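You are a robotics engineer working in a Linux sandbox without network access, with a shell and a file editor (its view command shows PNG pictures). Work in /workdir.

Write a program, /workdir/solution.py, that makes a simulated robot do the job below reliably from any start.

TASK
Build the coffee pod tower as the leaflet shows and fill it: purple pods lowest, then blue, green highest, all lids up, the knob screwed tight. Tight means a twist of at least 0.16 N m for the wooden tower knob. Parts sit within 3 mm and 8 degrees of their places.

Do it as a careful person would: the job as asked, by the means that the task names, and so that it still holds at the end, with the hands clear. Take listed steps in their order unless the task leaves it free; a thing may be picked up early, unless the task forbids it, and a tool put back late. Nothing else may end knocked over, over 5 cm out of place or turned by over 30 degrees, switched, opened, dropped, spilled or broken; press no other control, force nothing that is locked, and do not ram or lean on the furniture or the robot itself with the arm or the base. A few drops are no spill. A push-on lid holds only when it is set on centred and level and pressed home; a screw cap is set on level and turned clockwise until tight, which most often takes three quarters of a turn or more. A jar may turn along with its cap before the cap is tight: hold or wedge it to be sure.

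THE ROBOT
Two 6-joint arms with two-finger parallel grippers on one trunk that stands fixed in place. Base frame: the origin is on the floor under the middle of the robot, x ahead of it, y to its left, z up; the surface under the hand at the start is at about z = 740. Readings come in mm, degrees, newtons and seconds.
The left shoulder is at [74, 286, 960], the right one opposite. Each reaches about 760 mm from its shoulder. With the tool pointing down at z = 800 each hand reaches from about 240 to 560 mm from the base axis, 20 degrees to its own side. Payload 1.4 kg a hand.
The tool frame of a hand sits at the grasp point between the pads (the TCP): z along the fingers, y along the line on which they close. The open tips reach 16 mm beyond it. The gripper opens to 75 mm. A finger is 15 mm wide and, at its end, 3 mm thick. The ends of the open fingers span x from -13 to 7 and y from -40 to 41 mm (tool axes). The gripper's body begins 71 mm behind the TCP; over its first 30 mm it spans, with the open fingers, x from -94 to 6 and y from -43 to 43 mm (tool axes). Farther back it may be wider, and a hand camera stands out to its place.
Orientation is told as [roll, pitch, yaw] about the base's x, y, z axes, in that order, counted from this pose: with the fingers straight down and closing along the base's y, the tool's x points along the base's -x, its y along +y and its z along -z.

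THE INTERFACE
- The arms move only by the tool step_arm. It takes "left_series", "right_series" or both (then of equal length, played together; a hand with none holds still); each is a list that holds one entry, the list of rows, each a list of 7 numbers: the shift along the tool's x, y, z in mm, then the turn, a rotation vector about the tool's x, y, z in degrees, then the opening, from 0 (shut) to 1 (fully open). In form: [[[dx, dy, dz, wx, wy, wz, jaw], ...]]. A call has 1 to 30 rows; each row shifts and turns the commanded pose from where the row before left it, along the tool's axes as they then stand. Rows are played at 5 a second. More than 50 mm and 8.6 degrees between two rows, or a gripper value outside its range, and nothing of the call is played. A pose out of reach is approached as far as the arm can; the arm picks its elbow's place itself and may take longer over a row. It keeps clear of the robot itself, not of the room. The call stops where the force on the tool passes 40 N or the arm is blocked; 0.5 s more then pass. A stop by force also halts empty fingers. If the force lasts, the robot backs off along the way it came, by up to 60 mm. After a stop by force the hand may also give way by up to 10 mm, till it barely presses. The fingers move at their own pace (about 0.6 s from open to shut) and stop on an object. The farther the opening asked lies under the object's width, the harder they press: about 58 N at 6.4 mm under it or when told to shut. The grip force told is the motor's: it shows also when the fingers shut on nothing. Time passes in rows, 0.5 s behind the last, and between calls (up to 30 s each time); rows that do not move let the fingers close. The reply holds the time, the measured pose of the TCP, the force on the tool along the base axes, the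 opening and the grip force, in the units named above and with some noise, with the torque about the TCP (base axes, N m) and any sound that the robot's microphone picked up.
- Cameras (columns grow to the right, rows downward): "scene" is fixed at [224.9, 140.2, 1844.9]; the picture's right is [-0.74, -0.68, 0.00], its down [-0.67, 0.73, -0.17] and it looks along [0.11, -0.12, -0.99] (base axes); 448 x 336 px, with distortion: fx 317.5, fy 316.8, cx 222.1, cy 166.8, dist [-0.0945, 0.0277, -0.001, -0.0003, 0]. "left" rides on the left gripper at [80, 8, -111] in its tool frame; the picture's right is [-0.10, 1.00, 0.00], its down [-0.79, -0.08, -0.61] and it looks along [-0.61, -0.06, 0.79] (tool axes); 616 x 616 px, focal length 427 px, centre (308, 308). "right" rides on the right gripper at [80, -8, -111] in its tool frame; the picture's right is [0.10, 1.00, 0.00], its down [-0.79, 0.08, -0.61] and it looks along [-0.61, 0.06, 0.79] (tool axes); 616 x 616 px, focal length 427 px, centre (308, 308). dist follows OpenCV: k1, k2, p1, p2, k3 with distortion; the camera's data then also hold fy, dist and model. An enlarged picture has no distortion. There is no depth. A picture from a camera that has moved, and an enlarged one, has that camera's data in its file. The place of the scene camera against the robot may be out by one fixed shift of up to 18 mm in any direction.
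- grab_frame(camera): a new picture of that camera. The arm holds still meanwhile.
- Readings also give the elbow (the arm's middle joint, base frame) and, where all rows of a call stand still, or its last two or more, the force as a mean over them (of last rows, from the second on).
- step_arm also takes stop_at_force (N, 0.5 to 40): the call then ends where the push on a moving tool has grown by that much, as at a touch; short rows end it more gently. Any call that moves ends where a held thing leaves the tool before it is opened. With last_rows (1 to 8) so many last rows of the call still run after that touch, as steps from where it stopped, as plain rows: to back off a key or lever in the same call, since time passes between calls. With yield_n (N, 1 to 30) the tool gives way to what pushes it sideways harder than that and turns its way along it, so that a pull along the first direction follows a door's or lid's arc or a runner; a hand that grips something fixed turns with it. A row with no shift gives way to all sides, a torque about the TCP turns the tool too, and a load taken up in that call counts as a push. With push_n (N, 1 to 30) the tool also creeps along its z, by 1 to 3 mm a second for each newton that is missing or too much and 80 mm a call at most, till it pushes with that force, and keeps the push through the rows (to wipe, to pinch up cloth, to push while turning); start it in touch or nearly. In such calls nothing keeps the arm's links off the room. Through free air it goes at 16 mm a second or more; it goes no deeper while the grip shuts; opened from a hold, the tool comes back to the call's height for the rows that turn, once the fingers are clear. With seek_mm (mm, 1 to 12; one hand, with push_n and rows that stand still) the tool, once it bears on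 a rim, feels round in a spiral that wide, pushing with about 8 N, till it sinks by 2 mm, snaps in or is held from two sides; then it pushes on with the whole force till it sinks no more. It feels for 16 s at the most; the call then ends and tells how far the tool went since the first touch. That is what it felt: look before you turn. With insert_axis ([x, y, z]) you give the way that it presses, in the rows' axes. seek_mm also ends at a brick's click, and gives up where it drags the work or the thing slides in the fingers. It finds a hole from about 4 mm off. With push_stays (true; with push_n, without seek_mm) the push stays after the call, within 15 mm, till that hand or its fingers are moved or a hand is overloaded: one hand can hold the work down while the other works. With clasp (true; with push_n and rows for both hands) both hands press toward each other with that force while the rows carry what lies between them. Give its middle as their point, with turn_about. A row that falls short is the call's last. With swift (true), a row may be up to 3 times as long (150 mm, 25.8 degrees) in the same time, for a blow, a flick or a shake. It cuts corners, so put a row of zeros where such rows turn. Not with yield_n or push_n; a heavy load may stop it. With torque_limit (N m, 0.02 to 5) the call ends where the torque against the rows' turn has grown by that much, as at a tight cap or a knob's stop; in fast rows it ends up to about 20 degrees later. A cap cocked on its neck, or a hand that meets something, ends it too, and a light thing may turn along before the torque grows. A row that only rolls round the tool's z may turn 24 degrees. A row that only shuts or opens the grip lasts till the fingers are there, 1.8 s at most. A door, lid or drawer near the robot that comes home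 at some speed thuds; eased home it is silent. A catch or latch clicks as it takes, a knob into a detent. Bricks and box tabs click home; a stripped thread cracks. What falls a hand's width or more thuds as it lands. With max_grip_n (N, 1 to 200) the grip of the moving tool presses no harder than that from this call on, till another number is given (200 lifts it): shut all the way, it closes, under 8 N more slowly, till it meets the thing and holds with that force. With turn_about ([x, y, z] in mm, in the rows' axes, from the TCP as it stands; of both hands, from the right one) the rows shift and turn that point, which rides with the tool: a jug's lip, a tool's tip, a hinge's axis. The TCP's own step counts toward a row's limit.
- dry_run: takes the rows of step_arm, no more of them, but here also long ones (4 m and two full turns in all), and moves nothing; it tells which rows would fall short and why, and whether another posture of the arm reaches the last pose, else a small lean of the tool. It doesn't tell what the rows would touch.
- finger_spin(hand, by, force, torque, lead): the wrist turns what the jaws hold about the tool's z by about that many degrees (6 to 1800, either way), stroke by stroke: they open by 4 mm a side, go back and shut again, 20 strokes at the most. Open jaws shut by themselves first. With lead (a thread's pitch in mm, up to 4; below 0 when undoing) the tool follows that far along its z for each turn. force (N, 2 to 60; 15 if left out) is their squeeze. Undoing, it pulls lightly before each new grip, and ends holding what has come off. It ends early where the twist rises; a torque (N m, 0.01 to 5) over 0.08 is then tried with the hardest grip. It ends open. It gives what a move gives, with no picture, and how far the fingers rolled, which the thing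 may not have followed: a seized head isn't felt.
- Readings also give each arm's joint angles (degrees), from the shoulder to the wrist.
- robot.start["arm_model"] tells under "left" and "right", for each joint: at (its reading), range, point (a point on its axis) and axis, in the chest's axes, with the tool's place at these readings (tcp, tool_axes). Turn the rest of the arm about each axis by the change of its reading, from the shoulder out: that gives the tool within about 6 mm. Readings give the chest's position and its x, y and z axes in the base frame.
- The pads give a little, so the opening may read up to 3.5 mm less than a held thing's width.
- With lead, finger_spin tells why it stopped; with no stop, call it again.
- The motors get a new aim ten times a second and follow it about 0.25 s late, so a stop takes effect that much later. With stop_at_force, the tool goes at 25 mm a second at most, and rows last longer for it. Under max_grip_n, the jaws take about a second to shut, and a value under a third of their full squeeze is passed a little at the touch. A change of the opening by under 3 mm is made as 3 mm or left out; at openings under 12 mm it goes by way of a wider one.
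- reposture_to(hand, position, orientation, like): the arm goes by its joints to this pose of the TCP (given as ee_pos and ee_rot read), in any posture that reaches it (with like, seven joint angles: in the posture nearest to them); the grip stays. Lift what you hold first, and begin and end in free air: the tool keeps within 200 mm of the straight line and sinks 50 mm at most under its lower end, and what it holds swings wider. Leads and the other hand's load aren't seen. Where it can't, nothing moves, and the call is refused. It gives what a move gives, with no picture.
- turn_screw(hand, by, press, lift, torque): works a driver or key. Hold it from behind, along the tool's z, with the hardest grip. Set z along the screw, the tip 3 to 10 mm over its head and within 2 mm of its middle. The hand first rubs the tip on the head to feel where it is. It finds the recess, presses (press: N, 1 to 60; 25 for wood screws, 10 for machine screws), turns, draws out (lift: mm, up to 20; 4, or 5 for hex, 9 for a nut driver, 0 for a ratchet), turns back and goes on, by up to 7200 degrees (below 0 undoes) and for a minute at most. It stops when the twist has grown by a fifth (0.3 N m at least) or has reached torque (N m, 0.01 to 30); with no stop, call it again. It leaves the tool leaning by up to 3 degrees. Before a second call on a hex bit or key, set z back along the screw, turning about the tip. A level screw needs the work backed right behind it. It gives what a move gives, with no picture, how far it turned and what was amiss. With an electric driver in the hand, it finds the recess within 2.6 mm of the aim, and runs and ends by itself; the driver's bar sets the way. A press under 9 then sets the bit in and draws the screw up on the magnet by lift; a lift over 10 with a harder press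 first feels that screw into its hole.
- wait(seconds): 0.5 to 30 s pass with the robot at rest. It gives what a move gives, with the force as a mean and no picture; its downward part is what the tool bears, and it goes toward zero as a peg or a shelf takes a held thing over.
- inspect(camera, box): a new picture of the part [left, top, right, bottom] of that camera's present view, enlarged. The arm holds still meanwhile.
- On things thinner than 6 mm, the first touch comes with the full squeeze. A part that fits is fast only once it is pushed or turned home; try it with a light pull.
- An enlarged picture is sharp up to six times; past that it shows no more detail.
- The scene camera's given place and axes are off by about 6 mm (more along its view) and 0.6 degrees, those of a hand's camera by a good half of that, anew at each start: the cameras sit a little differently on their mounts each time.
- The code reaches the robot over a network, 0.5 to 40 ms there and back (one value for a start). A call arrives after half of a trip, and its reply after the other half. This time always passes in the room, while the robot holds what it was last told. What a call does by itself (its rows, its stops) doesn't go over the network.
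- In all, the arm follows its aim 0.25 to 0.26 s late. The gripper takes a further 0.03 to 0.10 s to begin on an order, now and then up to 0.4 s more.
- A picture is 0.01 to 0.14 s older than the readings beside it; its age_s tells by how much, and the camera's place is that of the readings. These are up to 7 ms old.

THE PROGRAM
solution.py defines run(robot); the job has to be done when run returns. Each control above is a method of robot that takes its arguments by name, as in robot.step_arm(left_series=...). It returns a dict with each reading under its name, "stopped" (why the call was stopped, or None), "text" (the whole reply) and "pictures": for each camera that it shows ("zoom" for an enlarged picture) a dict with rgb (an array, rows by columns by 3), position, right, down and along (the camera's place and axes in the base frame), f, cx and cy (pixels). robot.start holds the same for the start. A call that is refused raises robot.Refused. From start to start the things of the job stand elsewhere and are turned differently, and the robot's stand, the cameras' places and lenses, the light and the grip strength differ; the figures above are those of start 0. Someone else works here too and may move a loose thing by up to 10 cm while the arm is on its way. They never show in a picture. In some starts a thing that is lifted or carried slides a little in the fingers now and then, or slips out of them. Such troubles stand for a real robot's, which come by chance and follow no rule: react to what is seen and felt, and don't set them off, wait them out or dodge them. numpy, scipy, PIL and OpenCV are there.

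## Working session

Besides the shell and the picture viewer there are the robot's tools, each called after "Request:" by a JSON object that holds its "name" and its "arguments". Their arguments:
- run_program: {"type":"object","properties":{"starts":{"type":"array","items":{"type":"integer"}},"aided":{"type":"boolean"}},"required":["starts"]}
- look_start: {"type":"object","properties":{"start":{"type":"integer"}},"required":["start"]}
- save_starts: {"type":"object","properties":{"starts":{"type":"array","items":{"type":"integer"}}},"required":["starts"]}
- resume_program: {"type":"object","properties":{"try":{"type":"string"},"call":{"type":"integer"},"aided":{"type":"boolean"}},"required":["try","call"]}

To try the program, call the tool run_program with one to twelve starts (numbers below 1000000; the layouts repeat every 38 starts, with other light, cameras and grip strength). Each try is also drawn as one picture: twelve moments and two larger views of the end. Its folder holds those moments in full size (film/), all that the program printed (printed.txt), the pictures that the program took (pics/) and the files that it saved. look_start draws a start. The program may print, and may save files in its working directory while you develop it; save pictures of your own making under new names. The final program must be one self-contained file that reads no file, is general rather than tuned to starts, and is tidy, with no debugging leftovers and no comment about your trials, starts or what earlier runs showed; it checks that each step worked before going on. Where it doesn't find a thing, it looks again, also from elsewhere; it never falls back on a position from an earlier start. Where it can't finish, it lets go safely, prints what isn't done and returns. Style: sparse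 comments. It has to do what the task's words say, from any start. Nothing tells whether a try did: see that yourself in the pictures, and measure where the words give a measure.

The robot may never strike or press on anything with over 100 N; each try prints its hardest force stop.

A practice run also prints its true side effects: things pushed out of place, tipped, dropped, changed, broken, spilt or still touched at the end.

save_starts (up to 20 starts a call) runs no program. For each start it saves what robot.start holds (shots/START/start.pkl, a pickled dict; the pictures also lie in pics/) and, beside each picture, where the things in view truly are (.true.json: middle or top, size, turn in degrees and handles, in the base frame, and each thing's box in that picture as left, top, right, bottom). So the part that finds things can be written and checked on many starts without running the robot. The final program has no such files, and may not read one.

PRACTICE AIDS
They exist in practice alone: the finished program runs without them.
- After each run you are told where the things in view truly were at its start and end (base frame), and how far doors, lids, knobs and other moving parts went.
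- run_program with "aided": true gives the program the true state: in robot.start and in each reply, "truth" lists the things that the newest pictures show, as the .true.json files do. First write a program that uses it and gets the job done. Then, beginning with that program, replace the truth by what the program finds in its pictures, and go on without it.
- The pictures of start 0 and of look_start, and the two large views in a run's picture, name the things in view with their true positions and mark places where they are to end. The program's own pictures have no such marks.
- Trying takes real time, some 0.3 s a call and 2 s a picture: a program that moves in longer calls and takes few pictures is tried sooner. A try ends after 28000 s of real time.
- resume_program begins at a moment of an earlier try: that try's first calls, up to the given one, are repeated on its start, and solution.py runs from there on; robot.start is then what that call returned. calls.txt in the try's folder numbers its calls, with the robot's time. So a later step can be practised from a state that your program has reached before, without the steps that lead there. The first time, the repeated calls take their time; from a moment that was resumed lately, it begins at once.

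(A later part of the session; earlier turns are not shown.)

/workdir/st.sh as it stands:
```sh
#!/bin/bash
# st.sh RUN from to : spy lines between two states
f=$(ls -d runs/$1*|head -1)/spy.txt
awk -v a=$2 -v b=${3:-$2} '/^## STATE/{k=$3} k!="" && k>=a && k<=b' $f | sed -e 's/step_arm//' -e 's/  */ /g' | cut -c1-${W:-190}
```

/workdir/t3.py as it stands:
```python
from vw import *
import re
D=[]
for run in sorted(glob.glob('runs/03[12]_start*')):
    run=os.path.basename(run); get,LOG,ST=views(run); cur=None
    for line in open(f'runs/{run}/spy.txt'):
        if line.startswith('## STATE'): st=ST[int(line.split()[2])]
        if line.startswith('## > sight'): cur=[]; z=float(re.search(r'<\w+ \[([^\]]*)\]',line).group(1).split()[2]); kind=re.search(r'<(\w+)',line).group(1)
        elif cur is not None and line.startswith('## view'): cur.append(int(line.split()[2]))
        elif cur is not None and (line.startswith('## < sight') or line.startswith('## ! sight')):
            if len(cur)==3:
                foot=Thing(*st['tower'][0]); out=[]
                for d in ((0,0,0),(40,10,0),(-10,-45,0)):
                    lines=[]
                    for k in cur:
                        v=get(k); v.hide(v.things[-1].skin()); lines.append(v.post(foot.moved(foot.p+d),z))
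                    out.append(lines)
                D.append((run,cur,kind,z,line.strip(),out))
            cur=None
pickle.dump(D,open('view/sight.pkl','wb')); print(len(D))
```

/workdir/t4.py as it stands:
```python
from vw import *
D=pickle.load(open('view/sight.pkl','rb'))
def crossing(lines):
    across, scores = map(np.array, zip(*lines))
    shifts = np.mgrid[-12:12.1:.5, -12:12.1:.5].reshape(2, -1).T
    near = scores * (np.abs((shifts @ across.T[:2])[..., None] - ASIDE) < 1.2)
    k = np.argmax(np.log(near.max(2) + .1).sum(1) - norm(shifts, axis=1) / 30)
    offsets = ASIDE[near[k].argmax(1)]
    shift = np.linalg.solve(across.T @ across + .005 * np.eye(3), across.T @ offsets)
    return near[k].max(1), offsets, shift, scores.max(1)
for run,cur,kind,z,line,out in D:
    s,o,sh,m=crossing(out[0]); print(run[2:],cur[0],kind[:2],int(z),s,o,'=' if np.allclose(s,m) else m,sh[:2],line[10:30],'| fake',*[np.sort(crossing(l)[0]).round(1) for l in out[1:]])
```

Request:
{"name": "run_program", "arguments": {"starts": [10,12,14,15,16,17,18,19], "aided": true}}

```text
start 10: the program ran to its end; ended at 2456 s after 2107 calls; force stops 0; side effects: none; picture: runs/033_start10/film.png
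truly, at the start (base frame, mm): pod tower foot middle [583.0, 157.0, 851.0], turned -86.0 degrees; black tier middle [611.0, 508.0, 755.0], turned -90.0 degrees; purple pod middle [407.0, -9.0, 766.0], turned -90.0 degrees; purple pod middle [486.0, -88.0, 766.0], turned -20.0 degrees; purple pod middle [441.0, -327.0, 762.0], turned -81.0 degrees; purple pod middle [584.0, -223.0, 766.0], turned -102.0 degrees; chrome sleeve middle [643.0, -37.0, 764.0], turned -90.0 degrees; black tier middle [611.0, 336.0, 755.0], turned -90.0 degrees; blue pod middle [407.0, -167.0, 766.0], turned -65.0 degrees; blue pod middle [486.0, -9.0, 766.0], turned 5.0 degrees; blue pod middle [565.0, -88.0, 766.0], turned 75.0 degrees; blue pod middle [522.0, -334.0, 762.0], turned -150.0 degrees; chrome sleeve middle [638.0, -151.0, 764.0], turned -70.0 degrees; black tier middle [439.0, 336.0, 755.0], turned -90.0 degrees; green pod middle [407.0, -88.0, 766.0], turned -40.0 degrees; green pod middle [407.0, -246.0, 766.0], turned 30.0 degrees
truly, at the end (base frame, mm): pod tower foot middle [420.0, 143.0, 851.0], turned -114.0 degrees; black tier middle [420.0, 143.0, 891.0], turned -118.0 degrees; purple pod middle [374.0, 125.0, 782.0], turned -55.0 degrees; purple pod middle [403.0, 189.0, 782.0], turned -50.0 degrees; chrome sleeve middle [420.0, 143.0, 922.0], turned -99.0 degrees; black tier middle [420.0, 143.0, 829.0], turned -116.0 degrees; blue pod middle [404.0, 191.0, 844.0], turned -84.0 degrees; blue pod middle [373.0, 128.0, 844.0], turned -6.0 degrees; black tier middle [420.0, 142.0, 767.0], turned -115.0 degrees; green pod middle [372.0, 128.0, 906.0], turned 10.0 degrees; green pod middle [434.0, 96.0, 906.0], turned 120.0 degrees; green pod middle [406.0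, 190.0, 906.0], turned 80.0 degrees; green pod middle [468.0, 157.0, 906.0], turned 84.0 degrees; brass collar middle [420.0, 143.0, 946.0], turned 58.0 degrees; wooden tower knob middle [420.0, 143.0, 966.0], turned 10.0 degrees; ginger tin middle [485.0, -585.0, 778.0], turned -95.0 degrees
[state 1 tower 0 call 183 view 42] Trying again: stopped in row 5 (left hand): the arm was blocked; the commanded pose is now the measured one
[state 12 tower 5 call 505 view 68] Trying again: the purple pod cannot be set down
[state 17 tower 6 call 592 view 78] Trying again: the post is not where it was
[state 21 tower 6 call 645 view 85] Trying again: the post is not where it was
[state 25 tower 6 call 702 view 92] Trying again: the post is not where it was
[state 29 tower 6 call 755 view 99] Trying again: the post is not where it was
[state 33 tower 6 call 809 view 106] Trying again: the post is not where it was
[state 51 tower 12 call 1247 view 145] Trying again: the post is not where it was
[state 68 tower 18 call 1617 view 178] Trying again: the sleeve cannot be set down
calls 2107 views 216 time 2455.6 cpu 189 tower 21

start 12: the program ran to its end; ended at 2043 s after 1853 calls; force stops 0; side effects: none; picture: runs/033_start12/film.png
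truly, at the start (base frame, mm): pod tower foot middle [510.0, 245.0, 851.0], turned -95.0 degrees; black tier middle [557.0, 606.0, 755.0], turned -89.0 degrees; purple pod middle [347.0, 182.0, 762.0], turned 165.0 degrees; purple pod middle [436.0, 12.0, 766.0], turned -20.0 degrees; purple pod middle [452.0, -227.0, 762.0], turned 91.0 degrees; purple pod middle [579.0, -97.0, 766.0], turned -75.0 degrees; chrome sleeve middle [593.0, 63.0, 764.0], turned -90.0 degrees; black tier middle [561.0, 434.0, 755.0], turned -89.0 degrees; blue pod middle [357.0, -67.0, 766.0], turned -65.0 degrees; blue pod middle [377.0, 269.0, 762.0], turned -98.0 degrees; blue pod middle [515.0, 12.0, 766.0], turned 75.0 degrees; blue pod middle [575.0, -220.0, 762.0], turned -112.0 degrees; chrome sleeve middle [502.0, -167.0, 764.0], turned 27.0 degrees; black tier middle [389.0, 430.0, 755.0], turned -89.0 degrees; green pod middle [357.0, 12.0, 766.0], turned -40.0 degrees; green pod middle [357.0, -146.0, 766.0], turned 30.0 degrees
truly, at the end (base frame, mm): pod tower foot middle [416.0, 247.0, 851.0], turned -100.0 degrees; black tier middle [417.0, 247.0, 891.0], turned -99.0 degrees; black tier middle [417.0, 247.0, 829.0], turned -100.0 degrees; blue pod middle [377.0, 218.0, 844.0], turned 123.0 degrees; blue pod middle [389.0, 287.0, 844.0], turned -83.0 degrees; chrome sleeve middle [416.0, 247.0, 922.0], turned 67.0 degrees; black tier middle [417.0, 248.0, 767.0], turned -100.0 degrees; green pod middle [456.0, 276.0, 906.0], turned 0.0 degrees; green pod middle [377.0, 218.0, 906.0], turned 129.0 degrees; green pod middle [447.0, 208.0, 906.0], turned 80.0 degrees; green pod middle [388.0, 288.0, 906.0], turned 170.0 degrees; brass collar middle [417.0, 247.0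, 946.0], turned -4.0 degrees; wooden tower knob middle [416.0, 247.0, 966.0], turned 103.0 degrees; ginger tin middle [435.0, -485.0, 778.0], turned -95.0 degrees; paprika tin middle [440.0, -580.0, 778.0], turned -86.0 degrees; tier tray middle [473.0, 518.0, 746.0], turned -89.0 degrees
[state 28 tower 12 call 975 view 108] Trying again: the sleeve sticks on the post
[state 45 tower 18 call 1331 view 143] Trying again: the sleeve cannot be set down
calls 1853 views 181 time 2042.5 cpu 176 tower 21

start 14: the program ran to its end; ended at 1940 s after 1799 calls; force stops 0; side effects: none; picture: runs/033_start14/film.png
truly, at the start (base frame, mm): pod tower foot middle [503.0, 182.0, 851.0], turned -92.0 degrees; black tier middle [486.0, 538.0, 755.0], turned -91.0 degrees; purple pod middle [304.0, 202.0, 762.0], turned -113.0 degrees; purple pod middle [386.0, -38.0, 766.0], turned -20.0 degrees; purple pod middle [386.0, -196.0, 766.0], turned 50.0 degrees; purple pod middle [465.0, -117.0, 766.0], turned 120.0 degrees; chrome sleeve middle [543.0, 13.0, 764.0], turned -90.0 degrees; black tier middle [483.0, 366.0, 755.0], turned -91.0 degrees; blue pod middle [307.0, -117.0, 766.0], turned -65.0 degrees; blue pod middle [372.0, 64.0, 766.0], turned 45.0 degrees; blue pod middle [465.0, -38.0, 766.0], turned 75.0 degrees; blue pod middle [479.0, -272.0, 762.0], turned -23.0 degrees; chrome sleeve middle [539.0, -227.0, 764.0], turned -146.0 degrees; black tier middle [311.0, 368.0, 755.0], turned -91.0 degrees; green pod middle [307.0, -38.0, 766.0], turned -40.0 degrees; green pod middle [276.0, -272.0, 762.0], turned -43.0 degrees
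truly, at the end (base frame, mm): pod tower foot middle [416.0, 190.0, 851.0], turned -107.0 degrees; black tier middle [417.0, 190.0, 829.0], turned 163.0 degrees; purple pod middle [460.0, 215.0, 782.0], turned -103.0 degrees; purple pod middle [392.0, 233.0, 782.0], turned -41.0 degrees; purple pod middle [374.0, 166.0, 782.0], turned 102.0 degrees; black tier middle [416.0, 190.0, 767.0], turned -105.0 degrees; blue pod middle [460.0, 214.0, 844.0], turned 135.0 degrees; blue pod middle [393.0, 234.0, 844.0], turned 84.0 degrees; blue pod middle [373.0, 167.0, 844.0], turned -24.0 degrees; chrome sleeve middle [416.0, 190.0, 922.0], turned -66.0 degrees; black tier middle [416.0, 190.0, 891.0], turned 164.0 degrees; green pod middle [392.0, 233.0, 906.0], turned -31.0 degrees; green pod middle [441.0, 147.0, 906.0], turned -33.0 degrees; green pod middle [373.0, 167.0, 906.0], turned -8.0 degrees; green pod middle [461.0, 213.0, 906.0], turned -180.0 degrees; brass collar middle [416.0, 190.0, 946.0], turned 26.0 degrees
[state 39 tower 18 call 1284 view 127] Trying again: the sleeve cannot be set down
calls 1799 views 165 time 1939.7 cpu 161 tower 21

start 15: the program ran to its end; ended at 2357 s after 2076 calls; force stops 0; side effects: none; picture: runs/033_start15/film.png
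truly, at the start (base frame, mm): pod tower foot middle [593.0, 95.0, 851.0], turned -84.0 degrees; black tier middle [611.0, 458.0, 755.0], turned -90.0 degrees; purple pod middle [415.0, 16.0, 762.0], turned -132.0 degrees; purple pod middle [479.0, -134.0, 766.0], turned -19.0 degrees; purple pod middle [481.0, -292.0, 766.0], turned 51.0 degrees; purple pod middle [559.0, -212.0, 766.0], turned 121.0 degrees; chrome sleeve middle [636.0, -82.0, 764.0], turned -89.0 degrees; black tier middle [611.0, 286.0, 755.0], turned -90.0 degrees; blue pod middle [401.0, -214.0, 766.0], turned -64.0 degrees; blue pod middle [407.0, 148.0, 762.0], turned 146.0 degrees; blue pod middle [558.0, -133.0, 766.0], turned 76.0 degrees; blue pod middle [560.0, -291.0, 766.0], turned 146.0 degrees; chrome sleeve middle [622.0, -213.0, 764.0], turned 144.0 degrees; black tier middle [439.0, 286.0, 755.0], turned -90.0 degrees; green pod middle [400.0, -135.0, 766.0], turned -39.0 degrees; green pod middle [402.0, -293.0, 766.0], turned 31.0 degrees
truly, at the end (base frame, mm): pod tower foot middle [416.0, 96.0, 851.0], turned -119.0 degrees; black tier middle [416.0, 96.0, 891.0], turned -119.0 degrees; purple pod middle [368.0, 84.0, 782.0], turned -103.0 degrees; purple pod middle [403.0, 145.0, 782.0], turned 82.0 degrees; chrome sleeve middle [416.0, 96.0, 922.0], turned -89.0 degrees; black tier middle [416.0, 96.0, 829.0], turned -31.0 degrees; blue pod middle [368.0, 85.0, 844.0], turned 147.0 degrees; blue pod middle [404.0, 146.0, 844.0], turned 45.0 degrees; black tier middle [415.0, 96.0, 767.0], turned -121.0 degrees; green pod middle [368.0, 83.0, 906.0], turned -27.0 degrees; green pod middle [465.0, 110.0, 906.0], turned 30.0 degrees; green pod middle [429.0, 49.0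, 906.0], turned -170.0 degrees; green pod middle [403.0, 143.0, 906.0], turned 102.0 degrees; brass collar middle [416.0, 96.0, 946.0], turned 17.0 degrees; wooden tower knob middle [416.0, 96.0, 966.0], turned -127.0 degrees; ginger tin middle [485.0, -635.0, 778.0], turned -95.0 degrees
[state 14 tower 5 call 580 view 75] Trying again: the purple pod cannot be set down
[state 46 tower 18 call 1517 view 146] Trying again: the post is not where it was
[state 50 tower 18 call 1561 view 151] Trying again: the sleeve cannot be set down
[state 53 tower 18 call 1597 view 154] Trying again: the sleeve cannot be set down
calls 2076 views 193 time 2357.3 cpu 205 tower 21

start 16: the program ran to its end; ended at 2000 s after 1778 calls; force stops 0; side effects: none; picture: runs/033_start16/film.png
truly, at the start (base frame, mm): pod tower foot middle [572.0, 196.0, 851.0], turned -88.0 degrees; black tier middle [611.0, 558.0, 755.0], turned -90.0 degrees; purple pod middle [416.0, 228.0, 762.0], turned 147.0 degrees; purple pod middle [486.0, -38.0, 766.0], turned -20.0 degrees; purple pod middle [486.0, -196.0, 766.0], turned 50.0 degrees; purple pod middle [644.0, -62.0, 766.0], turned 112.0 degrees; chrome sleeve middle [643.0, 13.0, 764.0], turned -90.0 degrees; black tier middle [611.0, 386.0, 755.0], turned -90.0 degrees; blue pod middle [407.0, -117.0, 766.0], turned -65.0 degrees; blue pod middle [462.0, 65.0, 766.0], turned 29.0 degrees; blue pod middle [565.0, -38.0, 766.0], turned 75.0 degrees; blue pod middle [650.0, -186.0, 766.0], turned -164.0 degrees; black tier middle [439.0, 386.0, 755.0], turned -90.0 degrees; green pod middle [407.0, -38.0, 766.0], turned -40.0 degrees; green pod middle [387.0, -197.0, 766.0], turned -159.0 degrees; green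 pod middle [486.0, -117.0, 766.0], turned 100.0 degrees
truly, at the end (base frame, mm): pod tower foot middle [428.0, 196.0, 851.0], turned -106.0 degrees; black tier middle [428.0, 196.0, 891.0], turned -109.0 degrees; black tier middle [428.0, 196.0, 829.0], turned -107.0 degrees; blue pod middle [406.0, 240.0, 844.0], turned -54.0 degrees; blue pod middle [385.0, 171.0, 844.0], turned 165.0 degrees; black tier middle [428.0, 196.0, 767.0], turned -107.0 degrees; green pod middle [384.0, 174.0, 906.0], turned 10.0 degrees; green pod middle [451.0, 151.0, 906.0], turned -159.0 degrees; green pod middle [407.0, 241.0, 906.0], turned 90.0 degrees; green pod middle [473.0, 219.0, 906.0], turned -170.0 degrees; chrome sleeve middle [428.0, 196.0, 922.0], turned -147.0 degrees; brass collar middle [428.0, 196.0, 946.0], turned 82.0 degrees; wooden tower knob middle [428.0, 196.0, 966.0], turned -131.0 degrees; ginger tin middle [485.0, -535.0, 778.0], turned -95.0 degrees; paprika tin middle [490.0, -630.0, 778.0], turned -86.0 degrees
[state 26 tower 12 call 894 view 101] Trying again: the post is not where it was
[state 43 tower 18 call 1254 view 137] Trying again: the post is not where it was
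calls 1778 views 176 time 2000.2 cpu 152 tower 21

start 17: the program ran to its end; ended at 1720 s after 1484 calls; force stops 0; side effects: none; picture: runs/033_start17/film.png
truly, at the start (base frame, mm): pod tower foot middle [460.0, 151.0, 851.0], turned -81.0 degrees; black tier middle [511.0, 508.0, 755.0], turned -90.0 degrees; purple pod middle [359.0, 13.0, 766.0], turned -97.0 degrees; purple pod middle [372.0, -85.0, 766.0], turned -19.0 degrees; purple pod middle [376.0, -243.0, 766.0], turned 51.0 degrees; purple pod middle [453.0, -162.0, 766.0], turned 121.0 degrees; chrome sleeve middle [528.0, -30.0, 764.0], turned -89.0 degrees; black tier middle [511.0, 336.0, 755.0], turned -90.0 degrees; blue pod middle [295.0, -165.0, 766.0], turned -64.0 degrees; blue pod middle [298.0, 180.0, 762.0], turned 127.0 degrees; blue pod middle [451.0, -83.0, 766.0], turned 76.0 degrees; blue pod middle [467.0, -308.0, 762.0], turned -131.0 degrees; chrome sleeve middle [550.0, -94.0, 764.0], turned 47.0 degrees; black tier middle [339.0, 336.0, 755.0], turned -90.0 degrees; green pod middle [293.0, -86.0, 766.0], turned -39.0 degrees; green pod middle [267.0, -313.0, 762.0], turned 32.0 degrees
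truly, at the end (base frame, mm): pod tower foot middle [414.0, 145.0, 851.0], turned -114.0 degrees; black tier middle [511.0, 508.0, 755.0], turned -90.0 degrees; black tier middle [413.0, 145.0, 767.0], turned -115.0 degrees; blue pod middle [398.0, 192.0, 844.0], turned -83.0 degrees; blue pod middle [462.0, 163.0, 844.0], turned 167.0 degrees; blue pod middle [367.0, 129.0, 844.0], turned 56.0 degrees; blue pod middle [430.0, 99.0, 844.0], turned -1.0 degrees; chrome sleeve middle [501.0, -129.0, 764.0], turned 164.0 degrees; black tier middle [414.0, 146.0, 829.0], turned 154.0 degrees; green pod middle [294.0, -86.0, 766.0], turned -39.0 degrees; green pod middle [267.0, -313.0, 762.0], turned 32.0 degrees; green pod middle [374.0, -164.0, 766.0], turned 101.0 degrees; green pod middle [450.0, -4.0, 766.0], turned 171.0 degrees; chrome sleeve middle [509.0, -253.0, 764.0], turned -12.0 degrees; brass collar middle [282.0, 622.0, 744.0], turned -111.0 degrees; wooden tower knob middle [329.0, 474.0, 759.0], turned -17.0 degrees
[state 26 tower 12 call 857 view 104] Trying again: the post is not where it was
[state 30 tower 12 call 910 view 111] Trying again: the post is not where it was
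[state 34 tower 12 call 952 view 115] Trying again: stopped in row 5 (right hand): the held thing left the tool; the commanded pose is now the measured one
[state 39 tower 12 call 1030 view 126] Trying again: the post is not where it was
[state 43 tower 12 call 1084 view 133] Trying again: the post is not where it was
[state 47 tower 12 call 1139 view 140] Trying again: the post is not where it was
[state 51 tower 12 call 1196 view 147] Trying again: the post is not where it was
[state 55 tower 12 call 1250 view 154] Trying again: the post is not where it was
[state 59 tower 12 call 1402 view 161] Trying again: the sleeve sticks on the post
[state 63 tower 12 call 1436 view 165] Trying again: the fingers met something over the sleeve
[state 64 tower 12 call 1469 view 170] the post is not where it was
act
    shift = self.sight(arm, hover, target)
  File "solution.py", line 2086, in g
    try: r = f(self, *a, **k)
             ~^^^^^^^^^^^^^^^
  File "solution.py", line 1622, in sight
    return crossing(lines)
  File "solution.py", line 1249, in crossing
    raise Trouble('the post is not where it was')
<run_path>.Trouble: the post is not where it was

During handling of the above exception, another exception occurred:

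Traceback (most recent call last):
  File "solution.py", line 2116, in work
    try: _work(self)
         ~~~~~^^^^^^
  File "solution.py", line 2018, in work
    self.build()
    ~~~~~~~~~~^^
  File "solution.py", line 2011, in build
    self.step()
    ~~~~~~~~~^^
  File "solution.py", line 2130, in step
    if len(TROUBLES) > CAP: print(e); raise RuntimeError('debug cap')
                                      ^^^^^^^^^^^^^^^^^^^^^^^^^^^^^^^
RuntimeError: debug cap

Not finished (debug cap). Still to do: sleeve, tier, green pod, green pod, green pod, green pod, sleeve, washer, knob, tightening the knob
calls 1484 views 170 time 1720.2 cpu 157 tower 12

start 18: the program ran to its end; ended at 1536 s after 1339 calls; force stops 0; side effects: none; picture: runs/033_start18/film.png
truly, at the start (base frame, mm): pod tower foot middle [390.0, 89.0, 851.0], turned -87.0 degrees; black tier middle [452.0, 444.0, 755.0], turned -90.0 degrees; purple pod middle [251.0, 118.0, 762.0], turned -166.0 degrees; purple pod middle [336.0, -138.0, 766.0], turned -20.0 degrees; purple pod middle [366.0, -317.0, 766.0], turned 115.0 degrees; purple pod middle [415.0, -217.0, 766.0], turned 120.0 degrees; chrome sleeve middle [493.0, -87.0, 764.0], turned -90.0 degrees; black tier middle [453.0, 272.0, 755.0], turned -90.0 degrees; blue pod middle [257.0, -217.0, 766.0], turned -65.0 degrees; blue pod middle [305.0, -39.0, 766.0], turned -81.0 degrees; blue pod middle [415.0, -138.0, 766.0], turned 75.0 degrees; blue pod middle [488.0, -383.0, 762.0], turned -12.0 degrees; chrome sleeve middle [507.0, -193.0, 764.0], turned 33.0 degrees; black tier middle [281.0, 271.0, 755.0], turned -90.0 degrees; green pod middle [257.0, -138.0, 766.0], turned -40.0 degrees; green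 pod middle [257.0, -296.0, 766.0], turned 30.0 degrees
truly, at the end (base frame, mm): pod tower foot middle [425.0, 88.0, 851.0], turned -121.0 degrees; black tier middle [426.0, 88.0, 829.0], turned 148.0 degrees; purple pod middle [474.0, 100.0, 782.0], turned -166.0 degrees; purple pod middle [379.0, 75.0, 782.0], turned 99.0 degrees; black tier middle [426.0, 88.0, 767.0], turned -121.0 degrees; blue pod middle [415.0, 137.0, 844.0], turned -55.0 degrees; blue pod middle [475.0, 100.0, 844.0], turned -32.0 degrees; blue pod middle [377.0, 78.0, 844.0], turned 43.0 degrees; black tier middle [426.0, 88.0, 891.0], turned -122.0 degrees; green pod middle [416.0, 136.0, 906.0], turned -8.0 degrees; green pod middle [476.0, 100.0, 906.0], turned 131.0 degrees; green pod middle [438.0, 40.0, 906.0], turned 160.0 degrees; green pod middle [377.0, 78.0, 906.0], turned 141.0 degrees; chrome sleeve middle [425.0, 88.0, 922.0], turned -84.0 degrees; brass collar middle [217.0, 500.0, 748.0], turned -133.0 degrees; wooden tower knob middle [329.0, 552.0, 755.0], turned 37.0 degrees
[state 0 tower 0 call 143 view 38] Trying again: stopped in row 1 (left hand): the arm was blocked; the commanded pose is now the measured one
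[state 1 tower 0 call 171 view 40] Trying again: stopped in row 5 (left hand): the arm was blocked; the commanded pose is now the measured one
[state 3 tower 1 call 226 view 45] Trying again: stopped in row 4 (left hand): the held thing left the tool; the commanded pose is now the measured one
[state 9 tower 2 call 377 view 59] Trying again: the purple pod is not where it was
[state 48 tower 19 call 1338 view 141] Trying again: there is no way to move a part that has to go
[state 49 tower 19 call 1338 view 141] Trying again: there is no way to move a part that has to go
[state 50 tower 19 call 1338 view 141] Trying again: there is no way to move a part that has to go
[state 51 tower 19 call 1338 view 141] Trying again: there is no way to move a part that has to go
[state 52 tower 19 call 1338 view 141] Trying again: there is no way to move a part that has to go
[state 53 tower 19 call 1338 view 141] Trying again: there is no way to move a part that has to go
[state 54 tower 19 call 1338 view 141] there is no way to move a part that has to go
    ~~~~~~~~~~^^^^^^^^^^^^^^^^^^^^^^^^^^^^^^^^^^^^^^^^^^^^^^^^^^^^^^^^^^^^^^^^^^^^^^
  File "solution.py", line 2086, in g
    try: r = f(self, *a, **k)
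             ~^^^^^^^^^^^^^^^
  File "solution.py", line 1540, in relay
    raise Trouble('there is no way to move a part that has to go')
<run_path>.Trouble: there is no way to move a part that has to go

During handling of the above exception, another exception occurred:

Traceback (most recent call last):
  File "solution.py", line 2116, in work
    try: _work(self)
         ~~~~~^^^^^^
  File "solution.py", line 2018, in work
    self.build()
    ~~~~~~~~~~^^
  File "solution.py", line 2011, in build
    self.step()
    ~~~~~~~~~^^
  File "solution.py", line 2130, in step
    if len(TROUBLES) > CAP: print(e); raise RuntimeError('debug cap')
                                      ^^^^^^^^^^^^^^^^^^^^^^^^^^^^^^^
RuntimeError: debug cap

Not finished (debug cap). Still to do: washer, knob, tightening the knob
calls 1339 views 141 time 1536.1 cpu 215 tower 19

start 19: the program ran to its end; ended at 2163 s after 1972 calls; force stops 0; side effects: none; picture: runs/033_start19/film.png
truly, at the start (base frame, mm): pod tower foot middle [517.0, 136.0, 851.0], turned 88.0 degrees; black tier middle [561.0, 508.0, 755.0], turned -90.0 degrees; purple pod middle [351.0, 103.0, 762.0], turned 59.0 degrees; purple pod middle [436.0, -88.0, 766.0], turned -20.0 degrees; purple pod middle [436.0, -246.0, 766.0], turned 50.0 degrees; purple pod middle [515.0, -167.0, 766.0], turned 120.0 degrees; chrome sleeve middle [593.0, -37.0, 764.0], turned -90.0 degrees; black tier middle [561.0, 336.0, 755.0], turned -90.0 degrees; blue pod middle [357.0, -167.0, 766.0], turned -65.0 degrees; blue pod middle [383.0, 190.0, 762.0], turned -115.0 degrees; blue pod middle [515.0, -88.0, 766.0], turned 75.0 degrees; blue pod middle [604.0, -326.0, 762.0], turned -100.0 degrees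; chrome sleeve middle [522.0, -255.0, 764.0], turned 117.0 degrees; black tier middle [389.0, 336.0, 755.0], turned -90.0 degrees; green pod middle [357.0, -88.0, 766.0], turned -40.0 degrees; green pod middle [334.0, -249.0, 766.0], turned 65.0 degrees
truly, at the end (base frame, mm): pod tower foot middle [406.0, 146.0, 851.0], turned 66.0 degrees; black tier middle [406.0, 146.0, 891.0], turned -114.0 degrees; purple pod middle [360.0, 128.0, 782.0], turned 29.0 degrees; chrome sleeve middle [406.0, 146.0, 922.0], turned -59.0 degrees; black tier middle [406.0, 146.0, 829.0], turned -114.0 degrees; blue pod middle [360.0, 128.0, 844.0], turned -65.0 degrees; blue pod middle [388.0, 192.0, 844.0], turned 54.0 degrees; black tier middle [406.0, 145.0, 767.0], turned -114.0 degrees; green pod middle [361.0, 128.0, 906.0], turned 12.0 degrees; green pod middle [425.0, 100.0, 906.0], turned 114.0 degrees; green pod middle [389.0, 194.0, 906.0], turned 81.0 degrees; green pod middle [453.0, 165.0, 906.0], turned -179.0 degrees; brass collar middle [406.0, 146.0, 946.0], turned 141.0 degrees; wooden tower knob middle [406.0, 146.0, 966.0], turned 72.0 degrees; ginger tin middle [435.0, -585.0, 778.0], turned -95.0 degrees; paprika tin middle [440.0, -680.0, 778.0], turned -86.0 degrees
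[state 4 tower 1 call 284 view 51] Trying again: stopped in row 3 (left hand): the held thing left the tool; the commanded pose is now the measured one
[state 44 tower 18 call 1523 view 139] Trying again: the sleeve cannot be set down
calls 1972 views 177 time 2163.0 cpu 171 tower 21
```

```bash
cd /workdir && sed -i "s#runs/03\[12\]_start\*#runs/033_start*#" t3.py && OMP_NUM_THREADS=1 python t3.py && OMP_NUM_THREADS=1 python t4.py | grep -E 'Trouble| sl ' | cut -c1-150
```

```text
64
3_start10 75 sl 778 [1.23 5.89 4.16] [ 6.2 -0.6  0.6] [1.66 5.89 4.28] [2.27 6.78]  Trouble('the post i | fake [1.2 1.4 1.6] [0. 0. 0.]
3_start10 82 sl 778 [0.48 7.07 4.25] [6.6 1.8 2.4] [1.36 7.07 4.25] [-0.27  6.19]  Trouble('the post i | fake [1.2 1.4 1.4] [0. 0. 0.]
3_start10 89 sl 778 [1.09 7.2  3.96] [0.2 1.8 1.4] [1.88 7.2  3.96] [-1.93 -0.55]  Trouble('the post i | fake [1.1 1.3 1.5] [0. 0. 0.]
3_start10 96 sl 778 [1.22 6.37 3.86] [0.6 2.2 2. ] [1.94 6.37 3.86] [-2.35 -0.22]  Trouble('the post i | fake [1.2 1.4 1.5] [0. 0. 0.]
3_start10 103 sl 778 [1.29 5.49 3.34] [6.6 1.8 2.4] [1.69 6.03 3.63] [-0.32  6.12]  Trouble('the post i | fake [1.2 1.3 1.4] [0. 0. 0.]
3_start10 110 sl 778 [2.74 3.55 2.11] [-0.   1.  -0.8] = [-0.86  0.39]  [-1.1 -0.1  0. ] | fake [1.  1.  2.3] [0.9 1.1 1.3]
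3_start10 142 sl 840 [0.32 3.36 4.46] [0.2 0.8 1.2] [1.42 3.36 4.46] [-1.02  0.  ]  Trouble('the post i | fake [1.  1.1 1.5] [0. 0. 0.]
3_start10 149 sl 840 [2.34 2.13 1.92] [ 0.2 -0.2  0.8] [2.34 2.15 1.92] [0.47 0.16]  [0.6 0.4 0. ] | fake [1.2 1.4 1.5] [1.1 1.1 1.9]
3_start10 181 sl 902 [3.02 3.01 3.88] [-1.2 -1.  -0. ] = [-0.53 -0.57]  [-0.3 -0.2  0. ] | fake [1.4 1.4 1.6] [1.3 1.5 1.8]
3_start12 73 sl 778 [1.88 2.66 1.86] [-1.  -0.6 -0.4] = [-0.52 -0.62]  [-0.5 -0.4  0. ] | fake [0.9 1.1 1.9] [0.9 1.2 1.3]
3_start12 105 sl 840 [1.93 3.42 1.8 ] [0.8 0.8 1.6] = [0.27 1.16]  [0.3 1.4 0. ] | fake [1.1 1.2 1.7] [1.1 1.1 1.2]
3_start12 114 sl 840 [2.63 2.76 2.77] [-0.   0.8  1.8] = [-0.96  0.8 ]  [-1.1  1.2  0. ] | fake [1.2 1.2 1.6] [1.2 1.3 1.4]
3_start12 146 sl 902 [2.38 3.01 2.26] [-0.4 -0.6 -0. ] [2.38 3.01 2.28] [ 0.1  -0.38]  [ 0.1 -0.2  0. ] | fake [1.5 1.6 1.8] [1.1 1.2 1.4]
3_start14 69 sl 778 [1.88 3.24 2.62] [-0.6 -1.  -0.4] [1.88 3.28 2.62] [ 0.06 -0.81]  [ 0.1 -0.6  0. ] | fake [0.9 1.2 2.3] [1.1 1.2 1.2]
3_start14 98 sl 840 [2.72 2.51 2.41] [-1.2  1.  -0. ] = [-2.02  0.78]  [-2.   0.8  0. ] | fake [1.  1.5 2.4] [1.1 1.1 1.4]
3_start14 130 sl 902 [2.84 2.55 2.58] [-0.8  0.4 -0. ] = [-1.01  0.29]  [-1.   0.4  0. ] | fake [1.3 1.6 1.8] [1.1 1.4 1.4]
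3_start15 82 sl 778 [3.33 5.51 5.46] [-0.4  0.8 -0. ] = [-0.84 -0.88]  [-0.8 -0.9  0. ] | fake [1.1 1.3 1.4] [0. 0. 2.]
3_start15 114 sl 840 [2.27 2.08 2.44] [-0.   0.6 -0.8] = [-0.25 -0.52]  [ 0.1 -0.8  0. ] | fake [1.1 1.2 1.4] [0.  0.  0.5]
3_start15 143 sl 902 [0.55 3.37 3.65] [-0.   1.   0.4] [2.41 3.37 3.65] [-0.91 -0.68]  Trouble('the post i | fake [1.4 1.6 1.9] [0. 0. 0.]
3_start15 157 sl 902 [1.69 2.89 2.95] [0.4 1.  0.8] [1.83 2.89 2.95] [-0.99 -0.18]  [-1.  -0.2  0. ] | fake [1.4 1.6 2.2] [0. 0. 0.]
3_start16 69 sl 778 [3.44 4.61 4.36] [-2.8 -0.8 -1.4] = [-2.57 -0.85]  [-2.5 -0.6  0. ] | fake [1.  1.  2.4] [1.  1.2 1.4]
3_start16 98 sl 840 [0.29 5.73 9.98] [3.  0.8 0.4] [1.25 5.73 9.98] [0.24 2.69]  Trouble('the post i | fake [1.1 1.2 2. ] [0. 0. 0.]
3_start16 105 sl 840 [2.45 2.53 2.26] [-0.   0.6 -0.4] = [-0.48  0.26]  [-0.6  0.   0. ] | fake [1.1 1.2 1.6] [0.9 1.3 2.1]
3_start16 134 sl 902 [0.64 3.96 5.59] [-0.  -1.   0.2] [2.9  3.96 5.59] [0.66 0.83]  Trouble('the post i | fake [1.4 1.8 1.8] [0. 0. 0.]
3_start16 141 sl 902 [3.   3.48 2.71] [-1.   0.2  0.6] = [-1.07  0.43]  [-0.9  0.8  0. ] | fake [1.3 1.4 2.2] [1.2 1.4 1.7]
3_start17 72 sl 778 [2.58 3.81 2.26] [ 0.6 -0.8 -0.2] = [ 1.18 -0.69]  [ 1.2 -0.7  0. ] | fake [1.1 1.6 2. ] [1.2 1.2 1.4]
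3_start17 101 sl 840 [0.87 3.52 3.32] [6.4 2.4 2.6] [1.48 3.52 4.13] [-0.74  5.73]  Trouble('the post i | fake [1.  1.2 1.6] [0. 0. 0.]
3_start17 108 sl 840 [1.05 3.83 4.27] [7.6 2.  3.6] [1.6  3.83 4.27] [-0.32  7.42]  Trouble('the post i | fake [1.  1.1 1.5] [0. 0. 0.]
3_start17 123 sl 840 [1.13 3.69 3.62] [6.8 3.4 3.4] [1.75 3.69 3.62] [-1.81  5.7 ]  Trouble('the post i | fake [1.1 1.2 1.9] [0. 0. 0.]
3_start17 130 sl 840 [0.28 3.83 3.67] [1.  2.8 3.4] [1.38 3.83 3.67] [-3.2   0.21]  Trouble('the post i | fake [1.1 1.2 2.2] [0. 0. 0.]
3_start17 137 sl 840 [0.8  4.06 3.39] [9.2 1.6 3.8] [1.46 4.06 4.01] [0.61 9.4 ]  Trouble('the post i | fake [1.1 1.2 1.5] [0. 0. 0.]
3_start17 144 sl 840 [1.23 3.47 1.82] [13.4  3.6 10.6] [1.36 3.47 4.14] [-2.09 13.88]  Trouble('the post i | fake [1.  1.2 2.1] [0. 0. 0.]
3_start17 151 sl 840 [0.47 3.99 4.3 ] [7.  3.4 3.6] [1.24 4.21 4.3 ] [-1.79  5.95]  Trouble('the post i | fake [1.  1.2 1.7] [0. 0. 0.]
3_start17 158 sl 840 [1.54 3.4  3.74] [0.4 2.8 1.8] [1.6  3.4  3.74] [-2.91 -0.8 ]  [-2.9 -0.8  0. ] | fake [1.1 1.2 1.6] [0. 0. 0.]
3_start17 167 sl 840 [1.23 4.89 6.59] [1.8 1.  3. ] [2.15 4.89 6.59] [-1.86  0.9 ]  Trouble('the post i | fake [1.1 1.1 1.1] [0. 0. 0.]
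3_start18 78 sl 778 [6.99 4.04 3.91] [-0.   0.6  0.2] = [-0.59 -0.28]  [-0.5 -0.3  0. ] | fake [1.  1.1 1.4] [0.  0.  0.1]
3_start18 107 sl 840 [3.93 1.91 2.37] [1.  0.4 1.6] [4.19 1.91 2.37] [-0.52  1.16]  [-0.7  1.3  0. ] | fake [0.7 1.1 1.9] [0. 0. 0.]
3_start18 136 sl 902 [3.35 3.52 1.94] [1.6 0.4 2.6] [3.35 3.52 2.18] [-0.96  1.85]  [-1.4  2.1  0. ] | fake [1.2 1.2 1.5] [0. 0. 0.]
3_start19 81 sl 778 [ 1.65 11.19  6.32] [ 3.8 -0.2 -0.2] [ 2.81 11.19  6.4 ] [1.38 3.83]  [2.  3.4 0. ] | fake [0.9 1.3 1.6] [0. 0. 0.]
3_start19 110 sl 840 [1.65 4.87 3.74] [4.4 1.6 1.2] [1.8  4.87 3.97] [-0.39  3.75]  [0.3 3.3 0. ] | fake [1.3 1.5 1.6] [0. 0. 0.]
3_start19 142 sl 902 [2.76 2.62 1.67] [-1.  -0.6 -0.6] = [-0.64 -0.61]  [-0.6 -0.5  0. ] | fake [1.2 1.4 2. ] [1.2 1.4 1.5]
```

```bash
cd /workdir && ./st.sh 033_start10 17 | grep '^##' | head -20; OMP_NUM_THREADS=1 python vw.py 033_start10 75 76 77 110 111 112
```

```text
## STATE 17 tower 6 call 559 t 680.9 cpu 101
## > add (sleeve)
## > take (plan(9.9 right <sleeve [ 645.9 -140.4 743. ] lean 0.1 yaw -0.2> [ 15.2 603.8 779.5 14.8 -46. ] (33, (0, 0, 5), 36, 15, 19.1)))
## view 73 [ 15.5 573.7 833.2 14.8 -30. ]
## view 74 [ 15. 604.1 829. 15. -46. ]
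## follow <sleeve [ 648. -140.7 741.4] lean 0.2 yaw -0.2> moved [ 1.5 0.7 -1.3] seen 1.00 share 0.70
## > sink ([ 645. -142.6 777.8], R)
## < sink -0.43
## > put (right, (<sleeve [420.8 146.2 778. ] lean 0.0 yaw 66.9>), True)
## > exact (right, [ 418.8 143.7 1018.6 50. -46.1], <sleeve [420.8 146.2 778. ] lean 0.0 yaw 66.9>, True)
## > sight (right, [ 418.8 143.7 1018.6 50. -46.1], <sleeve [420.8 146.2 778. ] lean 0.0 yaw 66.9>)
## view 75 [ 59. 577.7 1018.6 -9. -46. ]
## > gauge (view)
## follow <sleeve [358.7 196.9 982.4] lean 0.5 yaw 19.7> moved [-0.5 -0.1 0.5] seen 0.58 share 0.76
## < gauge <sleeve [22.6 0.4 25.6] lean 133.7 yaw -139.9>
## view 76 [ 43. 574.8 1018.6 7. -46. ]
## > gauge (view)
## follow <sleeve [481.6 94.9 986.2] lean 0.2 yaw 19.6> moved [0.8 0.9 0.4] seen 0.56 share 0.75
## < gauge <sleeve [21.5 0.1 26.9] lean 133.7 yaw -139.9>
## view 77 [ 51. 570.7 1018.6 -1. -46. ]
```

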